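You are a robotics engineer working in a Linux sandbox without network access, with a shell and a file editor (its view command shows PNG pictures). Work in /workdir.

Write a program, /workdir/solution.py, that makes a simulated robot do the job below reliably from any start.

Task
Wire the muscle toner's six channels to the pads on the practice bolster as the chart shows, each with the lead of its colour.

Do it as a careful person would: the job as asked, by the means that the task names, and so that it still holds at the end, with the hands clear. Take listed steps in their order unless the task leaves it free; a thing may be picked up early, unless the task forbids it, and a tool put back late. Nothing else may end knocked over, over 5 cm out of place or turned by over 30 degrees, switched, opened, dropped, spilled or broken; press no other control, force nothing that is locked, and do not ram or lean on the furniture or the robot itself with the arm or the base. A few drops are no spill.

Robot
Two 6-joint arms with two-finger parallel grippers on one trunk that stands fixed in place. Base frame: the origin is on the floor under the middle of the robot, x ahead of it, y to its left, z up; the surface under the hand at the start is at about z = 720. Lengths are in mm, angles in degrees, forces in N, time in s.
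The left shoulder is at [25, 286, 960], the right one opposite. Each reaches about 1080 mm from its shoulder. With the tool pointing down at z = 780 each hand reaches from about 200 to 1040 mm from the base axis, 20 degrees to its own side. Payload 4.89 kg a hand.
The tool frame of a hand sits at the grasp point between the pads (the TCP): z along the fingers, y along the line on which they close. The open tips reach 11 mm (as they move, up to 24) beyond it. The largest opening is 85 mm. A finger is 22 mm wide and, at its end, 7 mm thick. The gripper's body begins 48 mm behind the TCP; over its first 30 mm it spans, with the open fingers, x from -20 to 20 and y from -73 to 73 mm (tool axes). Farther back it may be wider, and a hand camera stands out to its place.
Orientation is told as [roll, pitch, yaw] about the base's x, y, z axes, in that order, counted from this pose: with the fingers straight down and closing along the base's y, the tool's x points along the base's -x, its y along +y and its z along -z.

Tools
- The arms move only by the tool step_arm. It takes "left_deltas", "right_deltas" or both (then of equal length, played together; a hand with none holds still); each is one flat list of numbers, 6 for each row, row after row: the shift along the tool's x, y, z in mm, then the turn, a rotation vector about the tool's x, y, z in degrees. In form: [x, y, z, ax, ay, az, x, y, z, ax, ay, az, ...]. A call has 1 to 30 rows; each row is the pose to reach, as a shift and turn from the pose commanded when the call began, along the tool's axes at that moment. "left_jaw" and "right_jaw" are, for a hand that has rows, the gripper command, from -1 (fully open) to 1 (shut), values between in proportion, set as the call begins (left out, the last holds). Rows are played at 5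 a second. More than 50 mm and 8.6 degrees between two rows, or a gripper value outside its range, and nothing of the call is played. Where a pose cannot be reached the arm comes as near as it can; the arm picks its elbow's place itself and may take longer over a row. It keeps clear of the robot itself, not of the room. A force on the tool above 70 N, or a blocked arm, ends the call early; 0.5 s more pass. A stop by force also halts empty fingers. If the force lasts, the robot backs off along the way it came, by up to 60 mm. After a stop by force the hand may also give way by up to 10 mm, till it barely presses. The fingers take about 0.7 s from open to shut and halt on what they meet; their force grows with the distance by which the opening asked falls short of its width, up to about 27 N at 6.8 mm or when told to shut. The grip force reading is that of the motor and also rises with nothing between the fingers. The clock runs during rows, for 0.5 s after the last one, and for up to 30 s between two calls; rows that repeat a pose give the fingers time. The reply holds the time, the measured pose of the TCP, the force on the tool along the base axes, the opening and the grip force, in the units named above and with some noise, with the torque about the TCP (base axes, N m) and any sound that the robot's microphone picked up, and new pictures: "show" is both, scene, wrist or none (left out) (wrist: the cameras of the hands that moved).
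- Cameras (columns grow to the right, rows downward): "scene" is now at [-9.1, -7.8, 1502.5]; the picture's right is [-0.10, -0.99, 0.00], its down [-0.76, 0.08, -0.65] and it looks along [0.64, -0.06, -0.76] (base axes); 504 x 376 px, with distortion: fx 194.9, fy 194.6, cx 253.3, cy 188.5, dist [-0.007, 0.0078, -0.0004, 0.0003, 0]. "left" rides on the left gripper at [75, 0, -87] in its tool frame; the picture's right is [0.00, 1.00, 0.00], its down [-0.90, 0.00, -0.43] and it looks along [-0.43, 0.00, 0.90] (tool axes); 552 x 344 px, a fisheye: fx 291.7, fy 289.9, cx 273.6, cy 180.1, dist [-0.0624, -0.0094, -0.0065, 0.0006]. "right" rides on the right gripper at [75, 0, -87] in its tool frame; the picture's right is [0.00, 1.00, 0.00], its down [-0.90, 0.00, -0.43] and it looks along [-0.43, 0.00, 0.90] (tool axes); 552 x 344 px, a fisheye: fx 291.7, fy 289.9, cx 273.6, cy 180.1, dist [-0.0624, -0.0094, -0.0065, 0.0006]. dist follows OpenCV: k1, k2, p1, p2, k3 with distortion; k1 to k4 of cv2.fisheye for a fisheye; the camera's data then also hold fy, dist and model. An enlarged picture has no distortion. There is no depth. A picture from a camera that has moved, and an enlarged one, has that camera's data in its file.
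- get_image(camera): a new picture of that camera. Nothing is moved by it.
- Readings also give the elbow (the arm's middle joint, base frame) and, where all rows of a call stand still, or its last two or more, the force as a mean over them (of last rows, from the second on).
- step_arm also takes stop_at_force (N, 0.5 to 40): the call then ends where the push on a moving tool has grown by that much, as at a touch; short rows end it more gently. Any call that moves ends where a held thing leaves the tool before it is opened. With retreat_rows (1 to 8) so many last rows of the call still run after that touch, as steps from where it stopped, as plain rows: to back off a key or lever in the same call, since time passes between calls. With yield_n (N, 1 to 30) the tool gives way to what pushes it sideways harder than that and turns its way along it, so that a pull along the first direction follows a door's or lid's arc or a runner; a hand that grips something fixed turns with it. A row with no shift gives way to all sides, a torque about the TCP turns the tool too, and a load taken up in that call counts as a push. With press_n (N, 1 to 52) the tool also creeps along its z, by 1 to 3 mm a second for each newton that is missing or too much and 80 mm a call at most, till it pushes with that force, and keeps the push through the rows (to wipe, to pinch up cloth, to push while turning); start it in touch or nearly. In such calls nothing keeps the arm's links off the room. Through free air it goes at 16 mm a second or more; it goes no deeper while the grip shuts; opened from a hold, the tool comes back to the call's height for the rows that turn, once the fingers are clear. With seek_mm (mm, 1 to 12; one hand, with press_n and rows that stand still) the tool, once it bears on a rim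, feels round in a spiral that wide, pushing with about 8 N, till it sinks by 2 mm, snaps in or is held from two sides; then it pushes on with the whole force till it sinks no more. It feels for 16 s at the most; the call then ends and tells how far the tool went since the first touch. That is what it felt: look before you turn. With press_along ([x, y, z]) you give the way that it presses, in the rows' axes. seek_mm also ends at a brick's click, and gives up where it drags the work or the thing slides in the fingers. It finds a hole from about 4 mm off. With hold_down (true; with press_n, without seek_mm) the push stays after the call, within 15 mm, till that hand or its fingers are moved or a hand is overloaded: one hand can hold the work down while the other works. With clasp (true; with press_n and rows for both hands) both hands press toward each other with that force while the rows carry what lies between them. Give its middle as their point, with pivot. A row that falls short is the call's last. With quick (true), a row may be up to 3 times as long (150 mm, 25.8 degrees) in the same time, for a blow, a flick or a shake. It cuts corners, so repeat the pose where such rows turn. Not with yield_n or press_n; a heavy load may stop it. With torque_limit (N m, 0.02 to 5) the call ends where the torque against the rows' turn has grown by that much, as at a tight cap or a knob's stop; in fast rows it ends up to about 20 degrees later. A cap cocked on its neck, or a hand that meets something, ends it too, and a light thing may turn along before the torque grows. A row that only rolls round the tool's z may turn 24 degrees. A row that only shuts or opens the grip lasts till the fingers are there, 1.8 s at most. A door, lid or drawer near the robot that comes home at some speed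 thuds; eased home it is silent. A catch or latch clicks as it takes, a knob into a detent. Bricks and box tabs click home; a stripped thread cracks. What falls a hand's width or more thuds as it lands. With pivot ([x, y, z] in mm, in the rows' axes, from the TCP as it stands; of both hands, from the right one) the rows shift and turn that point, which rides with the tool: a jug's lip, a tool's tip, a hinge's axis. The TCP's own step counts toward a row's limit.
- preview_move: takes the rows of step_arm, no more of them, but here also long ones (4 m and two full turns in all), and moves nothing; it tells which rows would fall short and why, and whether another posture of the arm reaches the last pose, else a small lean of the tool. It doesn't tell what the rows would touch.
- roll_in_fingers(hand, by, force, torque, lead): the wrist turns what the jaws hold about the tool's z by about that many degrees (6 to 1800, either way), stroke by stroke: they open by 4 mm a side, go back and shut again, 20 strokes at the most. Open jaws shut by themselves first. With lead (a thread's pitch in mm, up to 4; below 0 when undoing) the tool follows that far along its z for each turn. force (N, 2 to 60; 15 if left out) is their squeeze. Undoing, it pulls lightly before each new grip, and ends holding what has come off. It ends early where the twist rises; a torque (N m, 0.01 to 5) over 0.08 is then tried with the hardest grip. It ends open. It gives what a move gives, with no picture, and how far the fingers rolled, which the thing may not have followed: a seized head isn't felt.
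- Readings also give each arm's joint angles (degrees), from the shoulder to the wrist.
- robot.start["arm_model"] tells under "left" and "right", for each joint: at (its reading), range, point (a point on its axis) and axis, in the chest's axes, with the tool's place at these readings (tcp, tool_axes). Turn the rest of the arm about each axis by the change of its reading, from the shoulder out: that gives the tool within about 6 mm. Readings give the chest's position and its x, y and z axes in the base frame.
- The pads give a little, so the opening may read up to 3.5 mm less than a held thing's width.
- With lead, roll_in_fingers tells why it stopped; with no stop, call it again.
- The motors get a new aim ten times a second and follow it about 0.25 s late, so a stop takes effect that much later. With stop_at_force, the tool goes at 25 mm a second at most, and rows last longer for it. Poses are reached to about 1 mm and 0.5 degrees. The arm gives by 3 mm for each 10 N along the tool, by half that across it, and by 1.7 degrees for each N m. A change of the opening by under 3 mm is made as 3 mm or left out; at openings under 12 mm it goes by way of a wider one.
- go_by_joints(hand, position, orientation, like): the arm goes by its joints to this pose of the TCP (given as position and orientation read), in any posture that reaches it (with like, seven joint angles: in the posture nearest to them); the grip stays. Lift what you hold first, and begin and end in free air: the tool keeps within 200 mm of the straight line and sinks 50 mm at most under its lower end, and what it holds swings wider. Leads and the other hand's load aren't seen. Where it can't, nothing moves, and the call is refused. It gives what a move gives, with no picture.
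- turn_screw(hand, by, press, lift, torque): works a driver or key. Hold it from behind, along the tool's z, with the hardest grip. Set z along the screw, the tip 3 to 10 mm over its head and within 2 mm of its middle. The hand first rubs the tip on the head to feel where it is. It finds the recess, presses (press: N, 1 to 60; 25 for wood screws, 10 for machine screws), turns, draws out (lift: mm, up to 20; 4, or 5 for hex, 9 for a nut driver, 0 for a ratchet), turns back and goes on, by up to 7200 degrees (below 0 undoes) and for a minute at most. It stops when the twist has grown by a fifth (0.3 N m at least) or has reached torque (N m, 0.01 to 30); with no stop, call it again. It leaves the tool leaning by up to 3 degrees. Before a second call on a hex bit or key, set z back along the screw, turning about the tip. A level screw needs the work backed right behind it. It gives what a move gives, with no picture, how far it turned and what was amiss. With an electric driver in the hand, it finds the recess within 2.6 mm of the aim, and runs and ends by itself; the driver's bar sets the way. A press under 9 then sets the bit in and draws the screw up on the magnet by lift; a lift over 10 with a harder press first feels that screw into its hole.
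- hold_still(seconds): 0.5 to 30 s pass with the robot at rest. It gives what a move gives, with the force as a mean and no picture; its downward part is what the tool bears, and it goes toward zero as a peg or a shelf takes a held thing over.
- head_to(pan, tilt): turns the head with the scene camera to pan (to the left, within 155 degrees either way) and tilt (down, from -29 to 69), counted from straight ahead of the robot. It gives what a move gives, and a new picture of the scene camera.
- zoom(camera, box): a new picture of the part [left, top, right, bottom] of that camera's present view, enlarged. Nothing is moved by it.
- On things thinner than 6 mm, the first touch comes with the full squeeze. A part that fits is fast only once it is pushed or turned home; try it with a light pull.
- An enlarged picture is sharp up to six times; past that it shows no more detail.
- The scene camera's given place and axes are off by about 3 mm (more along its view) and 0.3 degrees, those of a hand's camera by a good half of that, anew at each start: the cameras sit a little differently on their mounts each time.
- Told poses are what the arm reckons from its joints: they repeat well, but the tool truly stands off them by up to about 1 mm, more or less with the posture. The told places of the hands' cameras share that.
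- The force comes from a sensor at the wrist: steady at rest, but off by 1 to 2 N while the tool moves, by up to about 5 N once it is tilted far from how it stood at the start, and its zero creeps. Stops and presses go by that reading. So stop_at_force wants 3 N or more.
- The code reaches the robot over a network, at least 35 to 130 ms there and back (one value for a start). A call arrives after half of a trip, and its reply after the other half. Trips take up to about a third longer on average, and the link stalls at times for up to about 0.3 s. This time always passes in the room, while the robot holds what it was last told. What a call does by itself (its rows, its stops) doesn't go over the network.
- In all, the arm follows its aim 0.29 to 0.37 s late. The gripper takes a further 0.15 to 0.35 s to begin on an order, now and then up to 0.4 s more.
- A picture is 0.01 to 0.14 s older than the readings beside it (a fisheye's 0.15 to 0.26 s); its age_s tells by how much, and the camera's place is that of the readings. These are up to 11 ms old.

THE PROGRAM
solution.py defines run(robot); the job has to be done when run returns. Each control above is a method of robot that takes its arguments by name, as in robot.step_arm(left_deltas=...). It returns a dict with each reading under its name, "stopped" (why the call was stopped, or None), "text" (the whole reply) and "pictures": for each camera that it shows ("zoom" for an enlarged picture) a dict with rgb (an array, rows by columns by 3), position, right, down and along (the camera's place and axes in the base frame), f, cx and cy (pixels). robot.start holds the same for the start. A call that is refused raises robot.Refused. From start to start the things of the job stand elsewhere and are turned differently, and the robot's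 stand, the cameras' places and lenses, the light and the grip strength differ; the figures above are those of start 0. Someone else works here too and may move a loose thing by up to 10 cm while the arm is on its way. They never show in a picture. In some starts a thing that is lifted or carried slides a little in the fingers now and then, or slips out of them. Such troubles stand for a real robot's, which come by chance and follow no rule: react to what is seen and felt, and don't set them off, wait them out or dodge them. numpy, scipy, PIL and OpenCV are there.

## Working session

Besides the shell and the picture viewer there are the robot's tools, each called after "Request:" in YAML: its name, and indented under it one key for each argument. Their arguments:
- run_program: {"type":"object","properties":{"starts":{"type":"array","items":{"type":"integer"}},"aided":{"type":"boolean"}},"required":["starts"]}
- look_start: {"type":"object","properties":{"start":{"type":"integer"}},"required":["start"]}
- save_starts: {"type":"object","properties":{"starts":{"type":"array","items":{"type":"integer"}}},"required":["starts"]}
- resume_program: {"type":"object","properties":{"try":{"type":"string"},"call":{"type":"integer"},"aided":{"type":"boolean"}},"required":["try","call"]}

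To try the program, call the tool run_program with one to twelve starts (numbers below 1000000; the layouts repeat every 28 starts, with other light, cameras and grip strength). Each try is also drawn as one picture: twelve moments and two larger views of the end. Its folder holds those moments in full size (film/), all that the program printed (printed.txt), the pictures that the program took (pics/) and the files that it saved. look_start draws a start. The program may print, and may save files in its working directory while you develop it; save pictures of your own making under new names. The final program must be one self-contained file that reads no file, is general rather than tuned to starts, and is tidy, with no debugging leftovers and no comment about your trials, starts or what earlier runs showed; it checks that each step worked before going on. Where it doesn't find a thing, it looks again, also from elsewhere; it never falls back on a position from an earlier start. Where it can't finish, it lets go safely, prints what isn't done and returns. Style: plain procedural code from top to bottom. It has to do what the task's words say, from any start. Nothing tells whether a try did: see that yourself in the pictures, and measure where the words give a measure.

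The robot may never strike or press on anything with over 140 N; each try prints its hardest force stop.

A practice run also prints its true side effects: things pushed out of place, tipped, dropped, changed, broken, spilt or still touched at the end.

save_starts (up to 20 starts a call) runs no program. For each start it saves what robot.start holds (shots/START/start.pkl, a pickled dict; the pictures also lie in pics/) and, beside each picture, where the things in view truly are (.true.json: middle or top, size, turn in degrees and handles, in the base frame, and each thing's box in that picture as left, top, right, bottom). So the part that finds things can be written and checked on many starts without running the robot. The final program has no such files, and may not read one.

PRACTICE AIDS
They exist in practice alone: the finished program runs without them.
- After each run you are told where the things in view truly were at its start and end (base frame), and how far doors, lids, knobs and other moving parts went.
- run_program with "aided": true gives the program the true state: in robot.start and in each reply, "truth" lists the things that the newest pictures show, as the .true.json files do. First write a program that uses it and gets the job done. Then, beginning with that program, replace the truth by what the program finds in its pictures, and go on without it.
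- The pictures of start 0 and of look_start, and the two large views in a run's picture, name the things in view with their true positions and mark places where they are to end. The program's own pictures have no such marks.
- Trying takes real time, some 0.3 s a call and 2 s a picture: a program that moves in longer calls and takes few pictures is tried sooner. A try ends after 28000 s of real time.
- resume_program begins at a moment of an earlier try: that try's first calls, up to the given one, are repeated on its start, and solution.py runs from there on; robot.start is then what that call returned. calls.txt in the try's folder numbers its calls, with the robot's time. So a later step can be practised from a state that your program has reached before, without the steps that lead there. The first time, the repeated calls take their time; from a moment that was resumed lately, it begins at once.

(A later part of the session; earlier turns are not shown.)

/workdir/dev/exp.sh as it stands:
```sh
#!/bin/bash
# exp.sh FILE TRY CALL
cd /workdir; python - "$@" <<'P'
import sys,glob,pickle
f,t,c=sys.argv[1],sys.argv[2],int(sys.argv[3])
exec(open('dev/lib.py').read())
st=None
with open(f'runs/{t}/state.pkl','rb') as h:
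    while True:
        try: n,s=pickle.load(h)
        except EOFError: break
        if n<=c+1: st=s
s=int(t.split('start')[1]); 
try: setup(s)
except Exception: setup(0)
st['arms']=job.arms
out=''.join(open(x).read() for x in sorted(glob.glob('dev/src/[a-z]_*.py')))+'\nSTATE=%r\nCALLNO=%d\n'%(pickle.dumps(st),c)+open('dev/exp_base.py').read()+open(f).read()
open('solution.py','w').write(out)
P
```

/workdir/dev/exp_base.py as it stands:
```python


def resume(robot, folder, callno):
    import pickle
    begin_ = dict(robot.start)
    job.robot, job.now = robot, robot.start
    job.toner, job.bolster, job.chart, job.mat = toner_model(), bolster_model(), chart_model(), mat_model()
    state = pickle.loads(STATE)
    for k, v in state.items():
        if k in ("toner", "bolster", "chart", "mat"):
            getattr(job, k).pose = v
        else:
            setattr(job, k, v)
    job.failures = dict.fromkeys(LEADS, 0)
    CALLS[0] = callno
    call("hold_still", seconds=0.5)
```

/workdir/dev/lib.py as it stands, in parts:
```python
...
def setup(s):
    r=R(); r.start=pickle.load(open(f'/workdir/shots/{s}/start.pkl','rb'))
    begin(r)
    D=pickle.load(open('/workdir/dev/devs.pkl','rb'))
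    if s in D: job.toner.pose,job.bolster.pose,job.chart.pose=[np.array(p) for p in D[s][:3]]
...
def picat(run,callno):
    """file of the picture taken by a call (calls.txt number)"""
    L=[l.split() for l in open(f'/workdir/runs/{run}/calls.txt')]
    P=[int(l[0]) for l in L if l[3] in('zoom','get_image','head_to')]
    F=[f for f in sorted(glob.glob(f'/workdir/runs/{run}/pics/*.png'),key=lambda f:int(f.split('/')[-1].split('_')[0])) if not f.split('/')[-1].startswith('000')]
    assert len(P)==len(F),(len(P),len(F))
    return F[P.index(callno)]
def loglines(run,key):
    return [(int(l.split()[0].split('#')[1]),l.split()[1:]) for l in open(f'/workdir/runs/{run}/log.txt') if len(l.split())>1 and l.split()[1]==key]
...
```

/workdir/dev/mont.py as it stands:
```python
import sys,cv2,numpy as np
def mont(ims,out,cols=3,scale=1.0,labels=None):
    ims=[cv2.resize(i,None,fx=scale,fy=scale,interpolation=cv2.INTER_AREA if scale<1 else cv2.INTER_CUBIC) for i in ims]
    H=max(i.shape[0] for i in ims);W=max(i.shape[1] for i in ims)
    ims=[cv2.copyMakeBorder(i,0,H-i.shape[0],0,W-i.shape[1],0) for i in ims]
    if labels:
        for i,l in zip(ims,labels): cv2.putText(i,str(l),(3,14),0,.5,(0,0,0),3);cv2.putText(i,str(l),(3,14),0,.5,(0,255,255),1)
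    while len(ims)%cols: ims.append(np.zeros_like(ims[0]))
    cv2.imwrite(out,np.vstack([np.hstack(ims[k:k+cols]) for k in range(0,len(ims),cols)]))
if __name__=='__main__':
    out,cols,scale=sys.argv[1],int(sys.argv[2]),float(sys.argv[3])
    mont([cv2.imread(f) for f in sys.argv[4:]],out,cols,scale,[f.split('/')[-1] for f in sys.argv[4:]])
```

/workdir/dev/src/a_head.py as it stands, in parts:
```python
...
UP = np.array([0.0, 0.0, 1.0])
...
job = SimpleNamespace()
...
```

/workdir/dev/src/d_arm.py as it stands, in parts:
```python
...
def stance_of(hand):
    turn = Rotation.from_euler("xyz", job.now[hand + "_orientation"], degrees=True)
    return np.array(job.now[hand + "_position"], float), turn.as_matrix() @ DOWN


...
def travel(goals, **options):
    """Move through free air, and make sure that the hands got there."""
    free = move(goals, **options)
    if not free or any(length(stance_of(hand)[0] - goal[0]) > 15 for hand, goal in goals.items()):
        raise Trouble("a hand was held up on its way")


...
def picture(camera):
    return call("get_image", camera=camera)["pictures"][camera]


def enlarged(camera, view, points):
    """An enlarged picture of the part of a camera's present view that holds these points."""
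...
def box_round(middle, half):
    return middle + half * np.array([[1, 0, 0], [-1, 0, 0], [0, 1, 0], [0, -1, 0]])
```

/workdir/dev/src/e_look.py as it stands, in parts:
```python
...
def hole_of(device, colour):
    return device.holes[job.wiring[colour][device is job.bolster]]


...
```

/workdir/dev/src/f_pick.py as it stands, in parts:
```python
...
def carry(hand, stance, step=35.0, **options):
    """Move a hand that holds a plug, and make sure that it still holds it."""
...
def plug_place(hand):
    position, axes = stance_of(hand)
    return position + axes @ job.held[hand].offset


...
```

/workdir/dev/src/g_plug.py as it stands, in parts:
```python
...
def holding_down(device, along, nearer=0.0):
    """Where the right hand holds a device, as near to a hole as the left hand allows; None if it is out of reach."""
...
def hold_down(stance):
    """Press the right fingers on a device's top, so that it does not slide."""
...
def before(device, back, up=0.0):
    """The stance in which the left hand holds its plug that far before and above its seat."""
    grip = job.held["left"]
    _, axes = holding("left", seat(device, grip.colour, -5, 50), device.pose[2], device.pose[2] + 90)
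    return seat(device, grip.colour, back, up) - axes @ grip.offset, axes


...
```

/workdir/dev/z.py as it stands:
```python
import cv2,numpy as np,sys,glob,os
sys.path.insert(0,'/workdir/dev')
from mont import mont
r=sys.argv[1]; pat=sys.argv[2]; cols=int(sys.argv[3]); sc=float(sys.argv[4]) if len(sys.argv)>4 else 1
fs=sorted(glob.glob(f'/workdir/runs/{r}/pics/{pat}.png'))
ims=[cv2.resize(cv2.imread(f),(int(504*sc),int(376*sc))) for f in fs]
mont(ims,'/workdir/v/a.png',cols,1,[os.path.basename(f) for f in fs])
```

View /workdir/v/a.png

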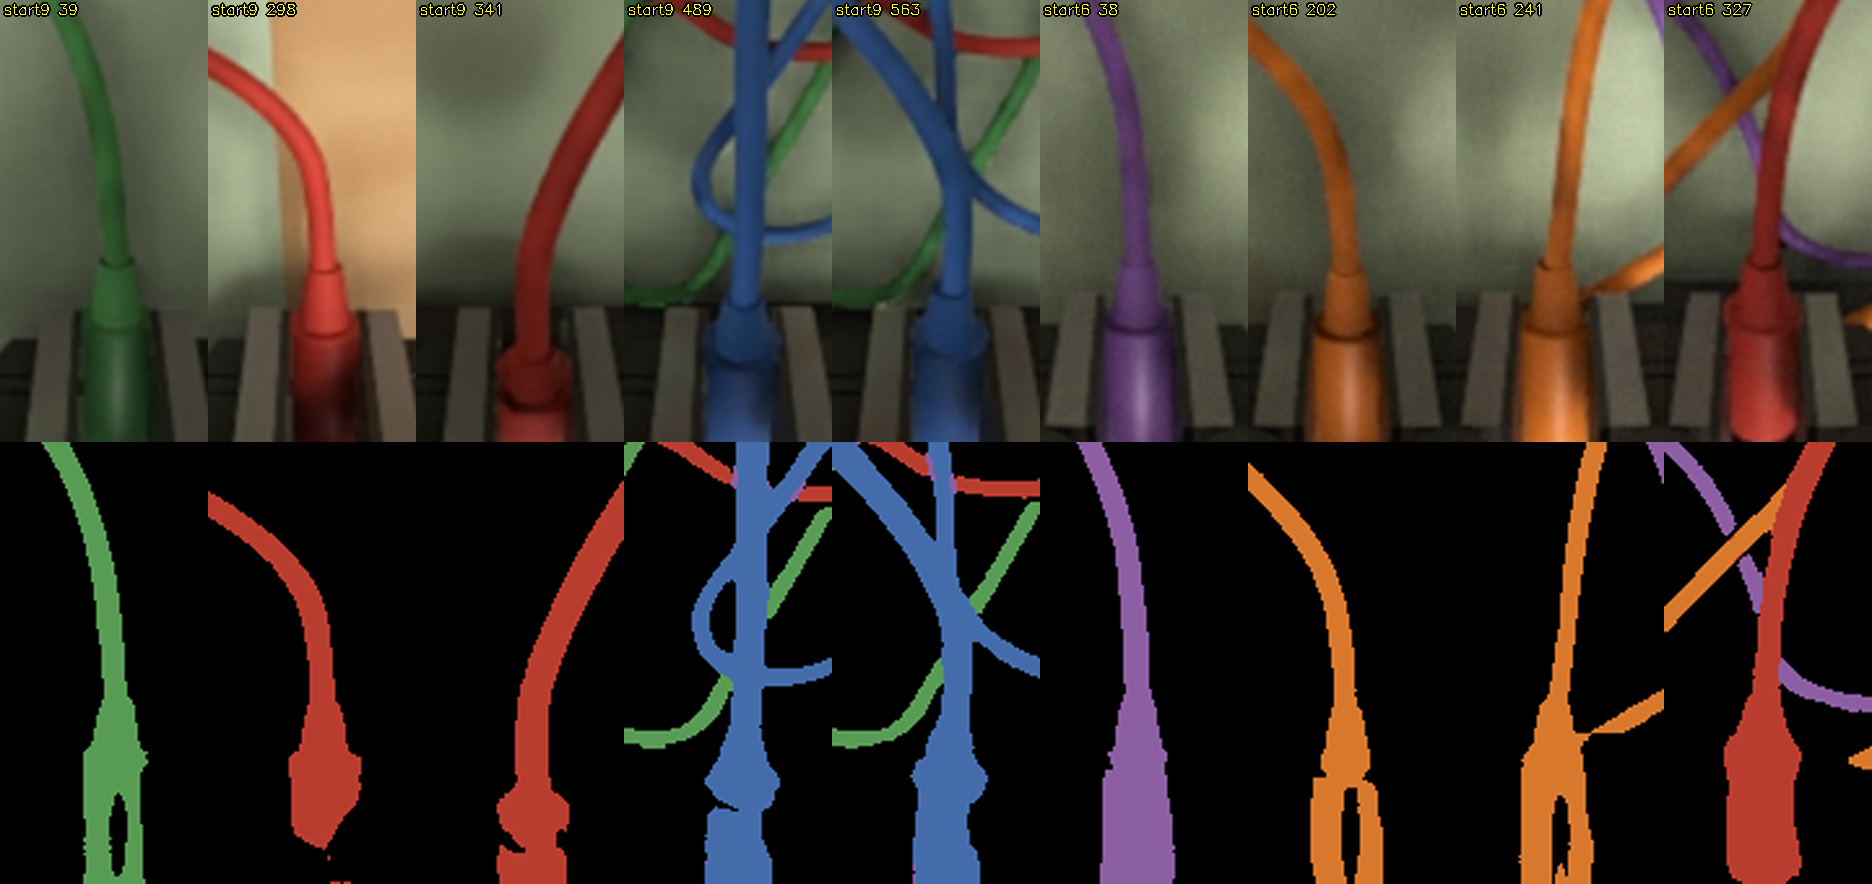

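```bash
cd /workdir; cat > dev/x.py <<'E'
exec(open('/workdir/dev/lib.py').read())
ims=[];lab=[]
setup(9)
for r,gs in [('029_start9',[341,489,563]),('029_start6',[327])]:
    for g in gs:
        c=max(k for k,_ in loglines(r,'close') if k<g); h=max(k for k,_ in loglines(r,'refit') if k<g)
        for k in (c,h,g-1):
            ims.append(cv2.imread(picat(r,k))); lab.append(f'{r[4:]} {k}')
mont(ims,'/workdir/v/a.png',3,1,lab)
E
python dev/x.py
```

```text
(no output)
```

View /workdir/v/a.png

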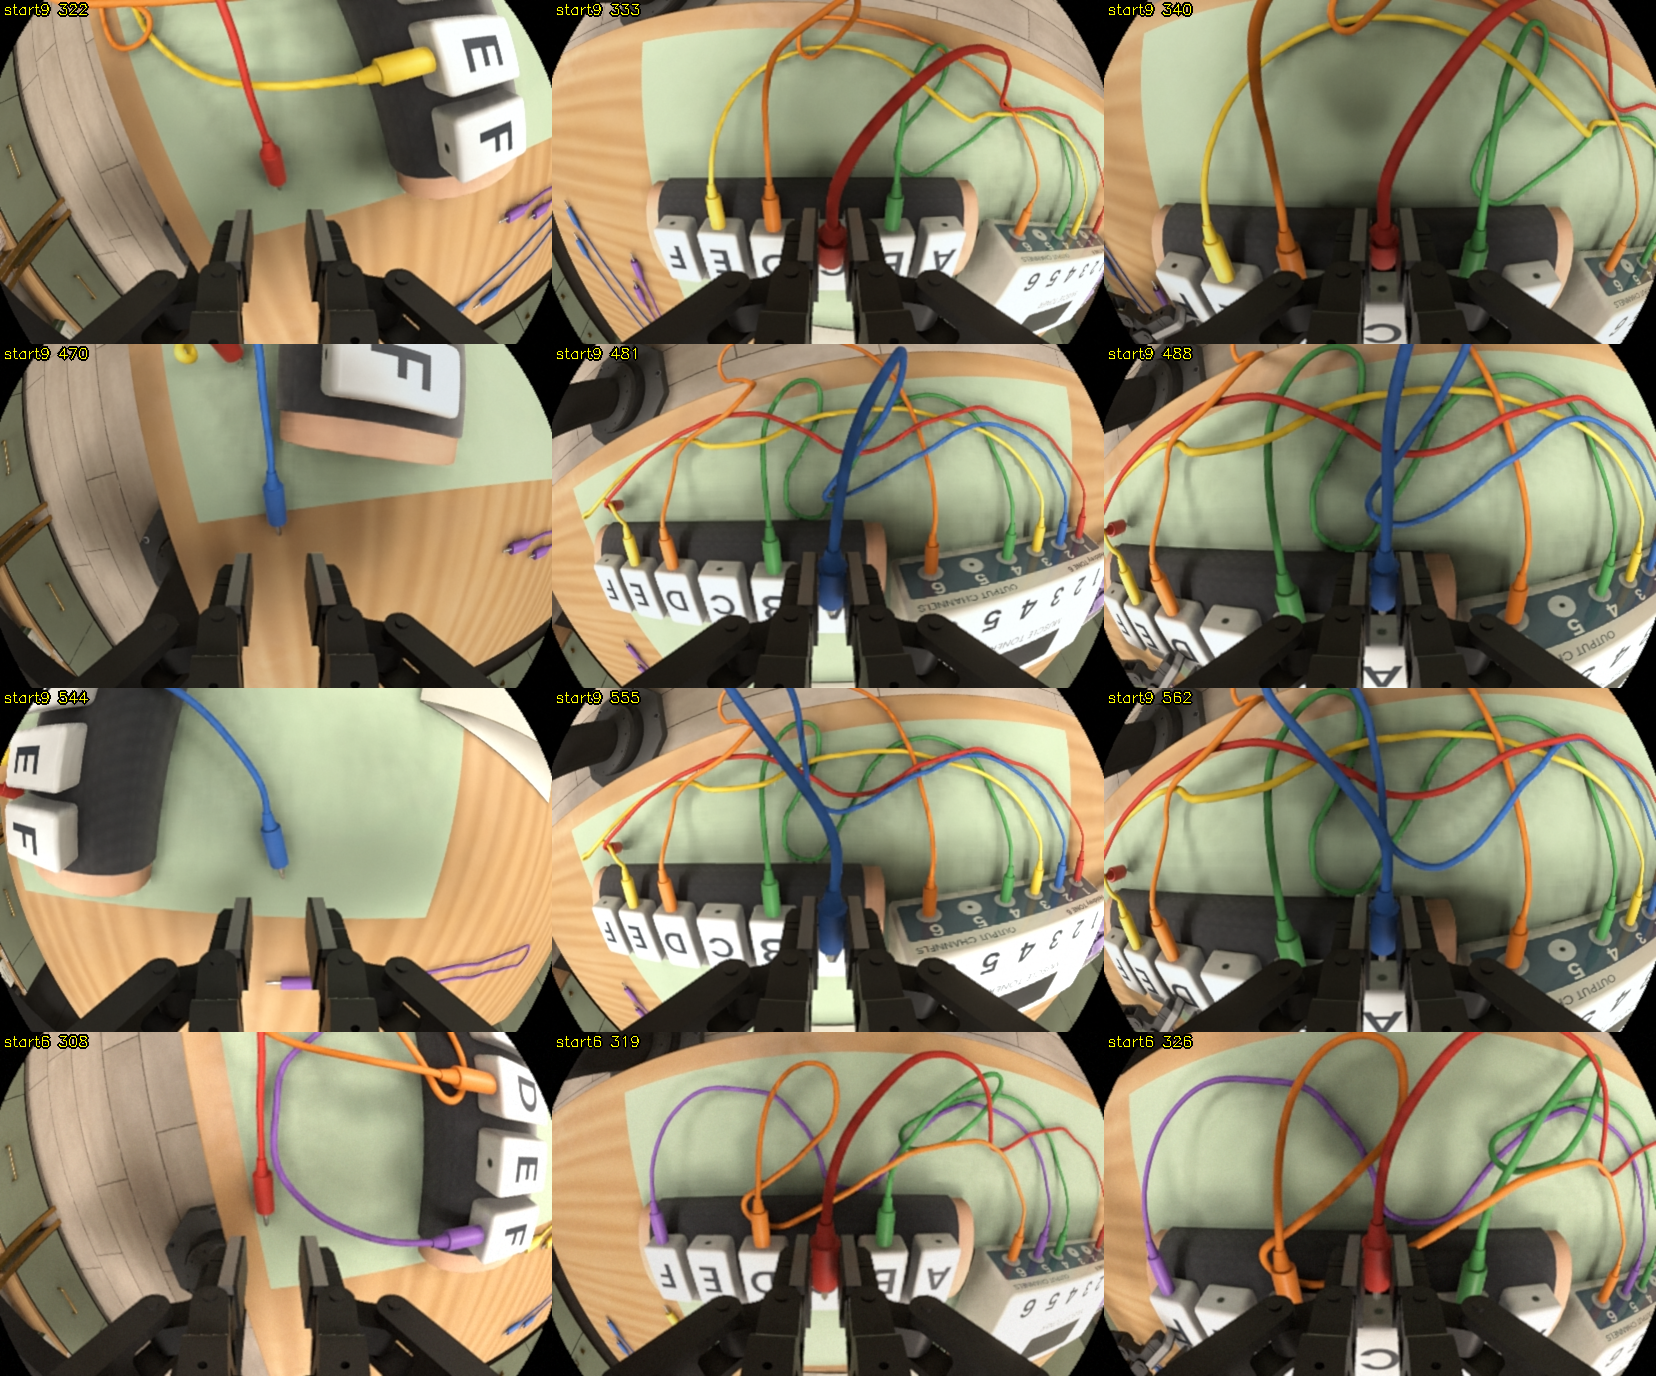

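```bash
cd /workdir; cat > dev/e1.py <<'E'
def run(robot):
    resume(robot, "", CALLNO)
    import pickle
    device = job.bolster
    out = []
    def look(camera, half):
        p = enlarged(camera, picture(camera), box_round(plug_place("left"), half))
        out.append((camera, p, stance_of("left"), job.held["left"].offset))
    look("scene", 50)
    look("left", 36)
    position, axes = holding_down(device, hole_of(device, job.held["left"].colour)[1])
    travel({"right": (position + 50 * UP - 110 * axes[:, 2], axes)}, jaws={"right": 10}, rest=2)
    look("right", 45)
    hold_down((position, axes))
    look("right", 45)
    carry("left", before(device, 24, 25), step=25, rest=2)
    look("scene", 50)
    look("right", 45)
    pickle.dump(out, open("p.pkl", "wb"))
E
dev/exp.sh dev/e1.py 029_start9 333
```

```text
(no output)
```

Request:
resume_program:
  try: "029_start9"
  call: 333

```text
start 9: the program ran to its end; ended at 640 s after 19 calls; force stops 0; side effects: bolster is still touched; toner red lead b is still touched; picture: runs/030_start9/film.png
truly, at the start (base frame, mm): red toner lead middle [685.0, -246.0, 724.0]; red toner plug middle [585.0, -71.0, 726.0], turned 32.0 degrees; red toner plug middle [603.0, -132.0, 726.0], turned 36.0 degrees; blue toner lead middle [669.0, -321.0, 723.0]; blue toner plug middle [534.0, -174.0, 726.0], turned 44.0 degrees; blue toner plug middle [560.0, -229.0, 726.0], turned 45.0 degrees; yellow toner lead middle [838.0, -219.0, 722.0]; yellow toner plug middle [679.0, -95.0, 726.0], turned 55.0 degrees; yellow toner plug middle [716.0, -147.0, 726.0], turned 55.0 degrees; green toner lead middle [588.0, -300.0, 722.0]; green toner plug middle [436.0, -171.0, 726.0], turned 65.0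 degrees; green toner plug middle [481.0, -215.0, 726.0], turned 65.0 degrees; purple toner lead middle [792.0, -292.0, 722.0]; purple toner plug middle [657.0, -142.0, 726.0], turned 45.0 degrees; purple toner plug middle [684.0, -199.0, 726.0], turned 45.0 degrees; orange toner lead middle [749.0, -311.0, 726.0]
truly, at the end (base frame, mm): red toner lead middle [808.0, 360.0, 758.0]; red toner plug middle [1051.0, 423.0, 756.0], turned -138.0 degrees; red toner plug middle [716.0, 163.0, 808.0], turned -108.0 degrees; blue toner lead middle [693.0, -280.0, 723.0]; blue toner plug middle [518.0, -185.0, 726.0], turned 70.0 degrees; blue toner plug middle [556.0, -234.0, 726.0], turned 64.0 degrees; yellow toner lead middle [754.0, 281.0, 743.0]; yellow toner plug middle [988.0, 365.0, 756.0], turned -138.0 degrees; yellow toner plug middle [675.0, 76.0, 775.0], turned -129.0 degrees; green toner lead middle [780.0, 291.0, 734.0]; green toner plug middle [957.0, 335.0, 756.0], turned -138.0 degrees; green toner plug middle [764.0, 181.0, 775.0], turned -130.0 degrees; purple toner lead middle [791.0, -292.0, 722.0]; purple toner plug middle [656.0, -142.0, 726.0], turned 45.0 degrees; purple toner plug middle [684.0, -199.0, 726.0], turned 45.0 degrees; orange toner lead middle [692.0, 254.0, 754.0]
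```

```bash
cd /workdir; r=$(ls runs | tail -1); python dev/z.py $r '*zoom' 3
```

```text
(no output)
```

```bash
cd /workdir; ls; ls dev dev/src; wc -l dev/src/*; cat dev/build.sh
```

```text
dev
pics
runs
shots
solution.py
start0
v
dev:
build.sh
col.py
devs.pkl
e1.py
e2.py
e3.py
e4.py
e5.py
e6.py
e7.py
e8.py
e9.py
e_task_v1b.py
exp.sh
exp_base.py
geo.py
kin.py
lg.sh
lib.py
lib0.py
mont.py
pushes.py
src
src_v1
sub.py
t_cal.py
t_chart.py
t_chart2.py
t_col.py
t_dev.py
t_fit.py
t_fit2.py
t_hold.py
t_hold2.py
t_mat.py
t_n.py
t_or.py
t_plug.py
t_reach.py
t_sw.py
t_top.py
t_v.py
tv.py
x.py
x1.py
z.py

dev/src:
a_head.py
b_pic.py
c_find.py
d_arm.py
e_look.py
f_pick.py
g_plug.py
h_run.py
   79 dev/src/a_head.py
   95 dev/src/b_pic.py
  195 dev/src/c_find.py
  161 dev/src/d_arm.py
  179 dev/src/e_look.py
  136 dev/src/f_pick.py
  199 dev/src/g_plug.py
  107 dev/src/h_run.py
 1151 total
#!/bin/bash
cd /workdir
if [ "$1" = final ]; then cat dev/src/[a-z]_*.py | grep -v '  #D$' > solution.py; else cat dev/src/[a-z]_*.py > solution.py; fi
python -c "import ast;ast.parse(open('solution.py').read())"; wc -l solution.py
```

View /workdir/v/a.png

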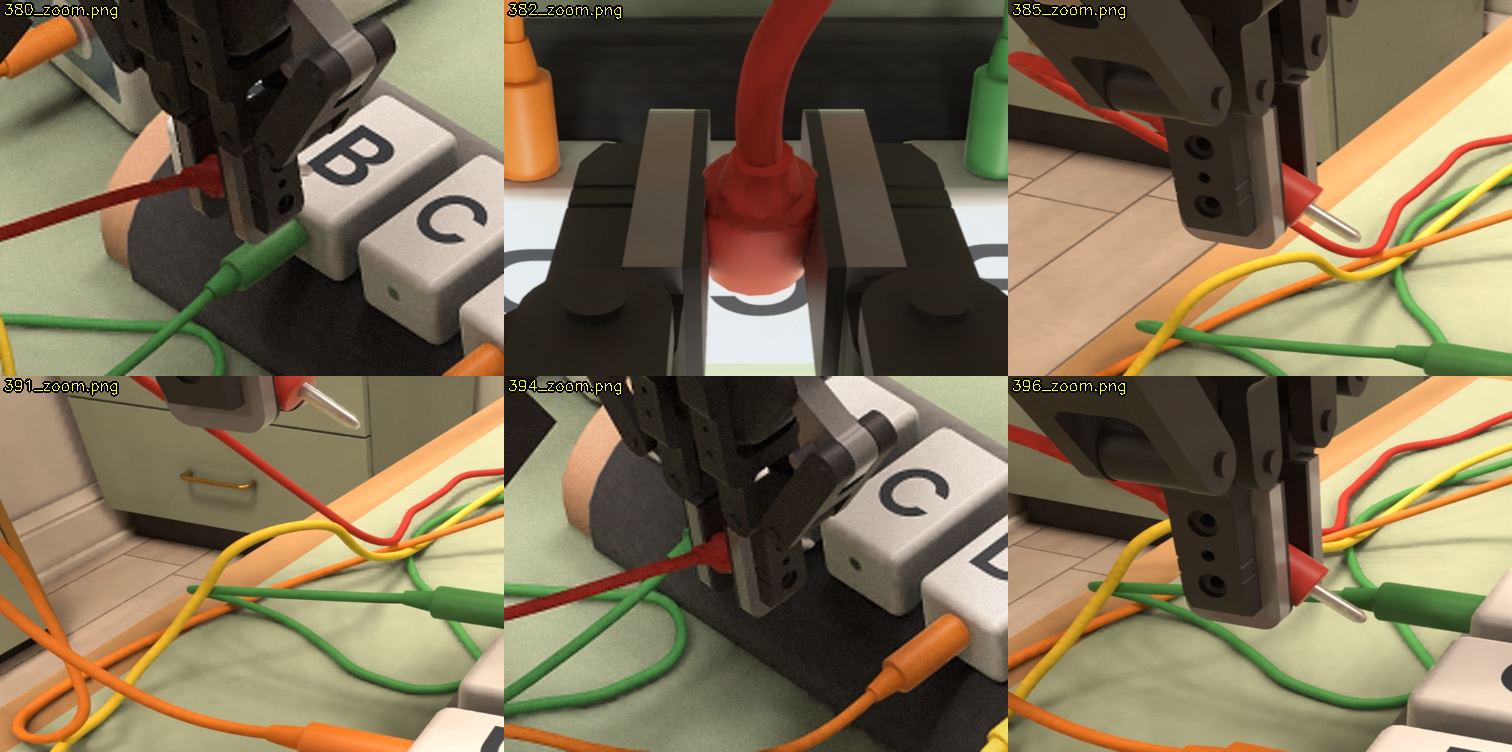

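```bash
cd /workdir; cat dev/src/a_head.py dev/src/b_pic.py dev/src/c_find.py
```

```text
"""Wire the muscle toner's six channels to the bolster's pads as the chart shows.

Lengths are in mm, angles in degrees, forces in N. A heading is an angle about the vertical from the base's x.
"""
from types import SimpleNamespace

import cv2
import numpy as np
from scipy.optimize import linear_sum_assignment
from scipy.spatial.transform import Rotation

TABLE = 720.0
UP = np.array([0.0, 0.0, 1.0])
DOWN = np.diag([-1.0, 1.0, -1.0])
HANDS = ("left", "right")
JOINTS = [0, 1, 3, 4, 5, 6]

# A plug lies along its heading: cone, barrel, pin. Its place is the middle of the barrel.
RADIUS, BARREL, TIP = 6.0, 14.0, 26.0
LEAD_LENGTH = 660.0

LEADS = {"red": (185, 61, 47), "blue": (68, 108, 170), "yellow": (215, 177, 52),
         "green": (88, 155, 84), "purple": (140, 94, 162), "orange": (215, 120, 45)}
WOOD = (195, 152, 110)
# What else is seen: wood, grey and skin tones anywhere, the mat away from bare wood, the panel on the toner.
BACKGROUNDS = [WOOD, (115, 82, 50), (200, 198, 192), (205, 150, 115)]
MAT_TONES = [(175, 200, 165), (95, 112, 80)]
PANEL = (50, 72, 85)

WORK_MIDDLE = np.array([780.0, 50.0, TABLE])
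PARKING = {"left": ([430.0, 440.0, 980.0], -45), "right": ([400.0, -560.0, 980.0], -160)}
# The table's front and right edges in the mat's frame.
TABLE_FRONT, TABLE_RIGHT = -25.0, 595.0

HOLDING_FORCE, PUSHING_FORCE = 50.0, 48.0

# The nearly shut fingers end this far beyond the TCP.
FINGERTIP = 24.0
FINGERS_IN_VIEW = np.array([(222, 200), (328, 200), (338, 258), (390, 264), (525, 344), (25, 344), (160, 264), (212, 258)])
# Balls (x, y, z, radius in the tool's frame) that wrap a hand.
HAND_SHAPE = np.array([(0, side * y, z, r) for side in (-1, 1) for y, z, r in ((10, 12, 11), (18, -15, 16), (42, -55, 22))]
                      + [(0, 0, -90, 45), (0, 0, -150, 45), (0, 0, -230, 60), (75, 0, -95, 32)], float)
NLEADS = 6  #D
LOG = open("log.txt", "w")  #D
CALLS = [0]  #D

job = SimpleNamespace()


class Trouble(Exception):
    """A step has not worked."""


def note(*parts):  #D
    print("%.0f#%d" % (job.now.get("time", 0), CALLS[0]), *[np.round(np.asarray(p, float), 2 if np.ndim(p) == 0 else 1).tolist() if not isinstance(p, (str, dict, type(None))) else p for p in parts], file=LOG, flush=True)  #D
def extra():  #D
    return " | ".join(l[:110] for l in job.now["text"].split("\n") if l and not l.startswith(("left_", "right_", "chest", "head", "time", "left joints", "right joints", "stops so far")))  #D
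def snapshot():  #D
    import pickle  #D
    CALLS[0] += 1  #D
    with open("state.pkl", "ab") as f:  #D
        pickle.dump((CALLS[0], {k: (v.pose if hasattr(v, "edges") else v) for k, v in vars(job).items() if k in ("toner", "bolster", "chart", "mat", "wiring", "held", "seated", "started", "snapped")}), f)  #D
def unit(heading):
    angle = np.radians(heading)
    return np.stack([np.cos(angle), np.sin(angle), np.zeros_like(angle)], -1)


def heading_of(vector):
    return np.degrees(np.arctan2(vector[1], vector[0]))


def wrap(angle):
    return (angle + 180.0) % 360.0 - 180.0


def length(vector):
    return np.linalg.norm(vector, axis=-1)


# ---------------------------------------------------------------- pictures

def camera_axes(pic):
    return np.array([pic["right"], pic["down"], pic["along"]], float)


def project(pic, points):
    """Pixels at which points of the base frame appear."""
    seen = ((points - np.asarray(pic["position"])) @ camera_axes(pic).T).astype(np.float32)
    if pic.get("model") == "fisheye":
        k = np.float32(pic["dist"])
        off = np.maximum(np.hypot(seen[..., 0], seen[..., 1]), 1e-6)
        t = np.arctan2(off, seen[..., 2])
        q = t * t
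        flat = seen[..., :2] * (t * (1 + q * (k[0] + q * (k[1] + q * (k[2] + q * k[3])))) / off)[..., None]
    else:
        flat = seen[..., :2] / np.maximum(seen[..., 2:], 1.0)
    return flat * np.float32([pic["f"], pic.get("fy", pic["f"])]) + np.float32([pic["cx"], pic["cy"]])


def on_plane(pic, pixels, point, normal):
    """Where the rays through pixels of an enlarged picture meet a plane."""
    flat = (np.asarray(pixels, float) - [pic["cx"], pic["cy"]]) / pic["f"]
    rays = flat @ camera_axes(pic)[:2] + pic["along"]
    return pic["position"] + rays * ((point - np.asarray(pic["position"])) @ normal / (rays @ normal))[..., None]


def sample(pic, image, points, outside=0.0):
    """Values of an image of the picture's size at a table (rows by columns) of points."""
    return cv2.remap(image, project(pic, points), None, cv2.INTER_LINEAR, borderValue=outside)


def grid(middle, across, down, width, height, step):
    """A table of points on a plane, to be sampled as an undistorted view of it."""
    a = np.arange(-width / 2, width / 2 + step / 2, step)
    b = np.arange(-height / 2, height / 2 + step / 2, step)
    return middle + a[None, :, None] * np.asarray(across) + b[:, None, None] * np.asarray(down)


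def pixels_per_mm(pic):
    """The picture's scale where its middle shows the table."""
    return pic["f"] * -pic["along"][2] / (pic["position"][2] - TABLE)


def brightness(pic):
    return np.log(pic["rgb"].astype(np.float32).mean(2) + 10)


def chroma(rgb):
    logs = np.log(np.asarray(rgb, np.float32) + 8)
    return logs - logs.mean(-1, keepdims=True)


def paleness(pic):
    return -1.5 * length(chroma(cv2.GaussianBlur(pic["rgb"], (0, 0), 0.7)))


def greenness(pic):
    tint = chroma(cv2.GaussianBlur(pic["rgb"], (0, 0), 0.7))
    return 2 * (tint[..., 1] - tint[..., 0])


def outline(pic, points):
    """The pixels within the outline of some points."""
    inside = np.zeros(pic["rgb"].shape[:2], np.uint8)
    points = points[(points - pic["position"]) @ pic["along"] > 20]
    if len(points):
        cv2.fillConvexPoly(inside, cv2.convexHull(project(pic, points).astype(np.int32)), 1)
    return inside > 0


def colour_masks(pic):
    """For each lead's colour, the pixels that have it; the table's wood gives the white balance."""
    rgb = cv2.GaussianBlur(pic["rgb"], (0, 0), 0.7)
    tint, light = chroma(rgb), rgb.max(2)
    wood = (length(tint - chroma(WOOD)) < 0.14) & (light > 130)
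    glare = light > 220
    if wood.mean() > 0.05:
        tint -= np.median(tint[wood], 0) - chroma(WOOD)
        glare = light > min(1.08 * np.median(light[wood]), 245)
    bare = cv2.blur(wood.astype(np.float32), (int(30 * pixels_per_mm(pic)) + 1,) * 2) > 0.45
    panel = outline(pic, to_base(job.toner.pose, grid(np.array([0, 0, 36]), (0, 1, 0), UP, 300, 90, 15)))
    nearest = np.argmin([length(tint - chroma(colour)) * 0.7 for colour in LEADS.values()]
                        + [length(tint - chroma(colour)) for colour in BACKGROUNDS]
                        + [length(tint - chroma(colour)) + bare for colour in MAT_TONES]
                        + [length(tint - chroma(PANEL)) + ~panel], 0)
    span = 2 * int(3.5 * pixels_per_mm(pic)) + 3
    masks = {}
    for i, (name, colour) in enumerate(LEADS.items()):
        own = (nearest == i) & (light > 0.3 * max(colour))
        between = cv2.morphologyEx(own.astype(np.uint8), cv2.MORPH_CLOSE, np.ones((span, span))) > 0
        masks[name] = (own | (between & glare)).astype(np.float32)
    return masks


# ---------------------------------------------------------------- finding the toner and the bolster
# A device's frame has its origin on the table under the middle of its row of holes. Its coordinates are
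# (inward, along the row from the first hole to the last, up); a pose is (x, y, heading of inward).

def edge(start, end, dark_side, count):
    """Points on a straight edge of a device, each with the direction toward its darker side."""
    return [np.r_[point, dark_side] for point in np.linspace(start, end, count)]


def ring(middle, radius, outward):
    """Points on a circle of a device's front; outward is 1 where the outside is darker, else -1."""
    spokes = [np.array([0, np.cos(t), np.sin(t)]) for t in np.radians(np.arange(0, 360, 45))]
    return [np.r_[middle + radius * spoke, outward * spoke] for spoke in spokes]


def toner_model():
    holes = np.array([[0, 43 * (i - 2.5), 36] for i in range(6)])
    edges = [e for hole in holes for e in ring(hole, 12, 1)]
    edges += edge((0, -125, 68), (0, 125, 68), (0, 0, -1), 12)
    edges += edge((82, -52, 92), (82, 52, 92), (1, 0, 0), 6) + edge((132, -52, 92), (132, 52, 92), (-1, 0, 0), 6)
    edges += edge((148, -125, 92), (148, 125, 92), (1, 0, 0), 6)
    for side in (-1, 1):
        edges += edge((0, 135 * side, 24), (0, 135 * side, 60), (0, -side, 0), 4)
        edges += edge((90, 61.5 * side, 92), (124, 61.5 * side, 92), (0, -side, 0), 4)
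        edges += edge((15, 138 * side, 92), (130, 138 * side, 92), (0, side, 0), 4)
    return SimpleNamespace(name="toner", holes=holes, edges=np.array(edges), look=brightness, pose=None)


def bolster_model():
    holes = np.array([[0, 46 * (i - 2.5), 55.5] for i in range(6)])
    edges = edge((-20, -130, 0), (-20, 130, 0), (0.5, 0, 0.9), 12)
    for _, u, _ in holes:
        edges += edge((0, u - 11, 41), (0, u + 11, 41), (-0.5, 0, -0.9), 3)
        edges += edge((56, u - 10, 68), (56, u + 10, 68), (1, 0, 0), 2)
        for side in (-1, 1):
            edges += edge((0, u + 18 * side, 46), (0, u + 18 * side, 62), (0, side, 0), 2)
            edges += edge((12, u + 18 * side, 68), (42, u + 18 * side, 68), (0, side, 0), 2)
    for side in (-1, 1):
        edges += edge((-18, 143 * side, 12), (-6, 143 * side, 36), (0, -side, 0), 4)
    return SimpleNamespace(name="bolster", holes=holes, edges=np.array(edges), look=brightness, pose=None)


def on_chart(across, height):
    """A point of the chart's board, which leans back by 30 degrees."""
    return np.array([0.5 * height, across, 0.866 * height])


def chart_model():
    rows = 215.0 - 36 * np.arange(6)
    edges = edge(on_chart(-190, 0), on_chart(190, 0), on_chart(0, -1), 10)
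    for row in rows:
        for side in (-1, 1):
            edges += edge(on_chart(-70, row + 3.5 * side), on_chart(70, row + 3.5 * side), on_chart(0, -side), 3)
            edges += edge(on_chart(-112, row + 8 * side), on_chart(112, row + 8 * side), on_chart(0, -side), 2)
            edges += edge(on_chart(127 * side, row - 3), on_chart(127 * side, row + 3), on_chart(-side, 0), 2)
    return SimpleNamespace(name="chart", rows=rows, edges=np.array(edges), look=paleness, pose=None)


def mat_model():
    """The mat marks the table: the origin is the middle of its front edge."""
    edges = edge((0, -300, 0), (0, 300, 0), (-1, 0, 0), 16) + edge((390, 200, 0), (390, 300, 0), (1, 0, 0), 3)
    edges += edge((10, 310, 0), (380, 310, 0), (0, 1, 0), 12) + edge((10, -310, 0), (120, -310, 0), (0, -1, 0), 5)
    return SimpleNamespace(name="mat", edges=np.array(edges), pose=None)


def to_base(pose, points):
    """Base coordinates of a device's points, for one pose or a column of them."""
    pose, points = np.asarray(pose, float), np.asarray(points, float)
    origin = pose * [1, 1, 0] + TABLE * UP
    return (origin + points[..., :1] * unit(pose[..., 2]) + points[..., 1:2] * unit(pose[..., 2] - 90)
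            + points[..., 2:] * UP)


def edge_scores(pic, image, device, poses, gap):
    """How much of the device's light and dark edges the picture shows, for each of the poses."""
    pixel = length(to_base(poses.mean(0), np.zeros(3)) - pic["position"]) / pic["f"]
    known = np.isfinite(image).astype(np.float32)
    blur = max(0.6, 0.6 * gap / pixel)
    smooth = cv2.GaussianBlur(np.nan_to_num(image), (0, 0), blur) / (cv2.GaussianBlur(known, (0, 0), blur) + 1e-6)
    smooth[known == 0] = np.nan
    points, shift = device.edges[:, :3], device.edges[:, 3:] * gap
    scores = []
    for some in np.array_split(poses[:, None], len(poses) // 2000 + 1):
        light, dark = (sample(pic, smooth, to_base(some, points + s * shift), np.nan) for s in (-1, 1))
        contrast = np.tanh(2 * (light - dark))
        scores.append(np.nansum(contrast, 1) / (np.isfinite(contrast).sum(1) + 0.2 * len(points)))
    return np.concatenate(scores)


def poses_around(pose, spans, steps):
    ticks = [np.arange(-(span // step), span // step + 1) * step for span, step in zip(spans, steps)]
    return np.stack(np.meshgrid(*ticks), -1).reshape(-1, 3) + pose


def fit_device(pic, image, device, guess, spans, step):
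    """The best pose of a device within spans (x, y, heading) of a guess, and its score."""
    poses = poses_around(guess, spans, (step, step, 0.6 * step))
    order = np.argsort(-edge_scores(pic, image, device, poses, 0.8 * step))
    seeds = []
    for pose in poses[order[:300]]:
        if len(seeds) < 6 and all(length(pose - seed) > 3 * step for seed in seeds):
            seeds.append(pose)
    fits = []
    for pose in seeds:
        for fine in (step / 2, step / 4, step / 8, step / 16):
            poses = poses_around(pose, (3 * fine, 3 * fine, 1.5 * fine), (fine, fine, fine / 2))
            poses = np.clip(poses, np.subtract(guess, spans), np.add(guess, spans))
            scores = edge_scores(pic, image, device, poses, max(1.5, 1.2 * fine))
            pose = poses[scores.argmax()]
        fits.append((scores.max(), pose))
    score, pose = max(fits, key=lambda fit: fit[0])
    return pose, score


# ---------------------------------------------------------------- finding plugs

def plug_pattern(heading, view, step):
    """A plug's outline as seen along view, drawn on the level plane of its axis: + inside, - round it."""
    half = int(40 / step)
    around = np.radians(np.arange(0, 360, 20))[:, None]
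    circle = np.cos(around) * unit(heading + 90) + np.sin(around) * UP

    def draw(*parts):
        mask = np.zeros((2 * half + 1, 2 * half + 1), np.uint8)
        for part in parts:
            points = np.vstack([at * unit(heading) + radius * circle for at, radius in part])
            flat = (points[:, :2] - points[:, 2:] * view[:2] / view[2]) / step + half
            cv2.fillConvexPoly(mask, cv2.convexHull(np.round(flat * 16).astype(np.int32)), 1, shift=4)
        return mask.astype(np.float32)

    r = RADIUS - step / 2
    body = draw([(BARREL - step / 2, r), (-BARREL, r)], [(-BARREL, r - 1.5), (-TIP, r - 3.3)])
    rim = draw([(BARREL + 4, r + 3), (-TIP, r + 3)]) * (1 - np.maximum(body, draw([(0, 3), (-TIP - 6, 3)])))
    ahead = draw([(BARREL + 2, r), (TIP, r)]) * (1 - draw([(0, r), (BARREL + 2, r)]))
    return body / body.sum() - rim / rim.sum() - 0.4 * ahead / ahead.sum()


def find_plugs(pic, mask, middle, size, step, height=TABLE + RADIUS):
    """Plugs of the mask's colour that lie within a square of the table, best first."""
    points = grid(np.r_[middle[:2], height], (1, 0, 0), (0, 1, 0), size + 80, size + 80, step)
    top = sample(pic, mask, points)
    half = int(40 / step)
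    thick = cv2.blur(top, (int(9 / step), int(9 / step)))[half:-half, half:-half] > 0.55
    found = []
    for x, y, w, h, _ in cv2.connectedComponentsWithStats(cv2.dilate(thick.astype(np.uint8), None, iterations=2))[2][1:]:
        crop = top[y:y + h + 2 * half, x:x + w + 2 * half]
        view = points[y + half + h // 2, x + half + w // 2] - pic["position"]
        headings = np.arange(-180.0, 180.0, 4.0)
        scores = np.array([cv2.matchTemplate(crop, plug_pattern(a, view, step), cv2.TM_CCORR) for a in headings])
        best = scores.max(0)
        for row, column in np.argwhere((best == cv2.dilate(best, np.ones((7, 7)))) & (best > 0.4)):
            found.append(SimpleNamespace(place=points[y + half + row, x + half + column], score=best[row, column],
                                         heading=headings[scores[:, row, column].argmax()]))
    plugs = []
    for plug in sorted(found, key=lambda plug: -plug.score):
        if all(abs((plug.place - other.place) @ unit(other.heading)) > 30
               or abs((plug.place - other.place) @ unit(other.heading + 90)) > 9 for other in plugs):
            plugs.append(plug)
    return plugs


# ---------------------------------------------------------------- reading the chart

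def letter_shape(pic, pose, middle, down):
    """The dark letter round a point of a device, cut out and scaled to a square; None if there is none."""
    patch = sample(pic, brightness(pic), to_base(pose, grid(middle, (0, 1, 0), down, 42, 46, 0.5)))
    low, high = np.percentile(patch, [5, 75])
    ink = np.clip((high - patch) / max(high - low, 0.1), 0, 1)
    _, labels, stats, centres = cv2.connectedComponentsWithStats((ink > 0.45).astype(np.uint8))
    near = [i for i in range(1, len(stats)) if stats[i, 4] > 150 and length(centres[i] - (42, 46)) < 20]
    if not near:
        return None
    x, y, w, h, _ = stats[max(near, key=lambda i: stats[i, 4])]
    shape = cv2.GaussianBlur(cv2.resize(ink[y:y + h, x:x + w], (24, 24)), (0, 0), 1.2).ravel()
    return (shape - shape.mean()) / length(shape - shape.mean())


def read_chart(chart_pic, chart, pad_pic, bolster):
    """For each colour the number of its socket and of its pad (from 0), or None if the reading is unsure."""
    masks = colour_masks(chart_pic)
    bars = to_base(chart.pose, np.array([np.linspace(on_chart(-120, row), on_chart(120, row), 40) for row in chart.rows]))
    tints = np.array([sample(chart_pic, masks[colour], bars).mean(1) for colour in LEADS])
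    wanted = [letter_shape(chart_pic, chart.pose, on_chart(152, row + 3.5), on_chart(0, -1)) for row in chart.rows]
    printed = [letter_shape(pad_pic, bolster.pose, hole + (27, 0, 13), (-1, 0, 0)) for hole in bolster.holes]
    if any(shape is None for shape in wanted + printed):
        return None
    likeness = np.array(wanted) @ np.array(printed).T
    sockets = linear_sum_assignment(-tints)[1]
    pads = linear_sum_assignment(-likeness)[1]
    note('likeness', 10 * likeness[range(6), pads], 10 * tints[range(6), sockets])  #D
    if tints[range(6), sockets].min() < 0.3 or likeness[range(6), pads].min() < 0.6:
        return None
    return {colour: (socket, pads[socket]) for colour, socket in zip(LEADS, sockets)}
```

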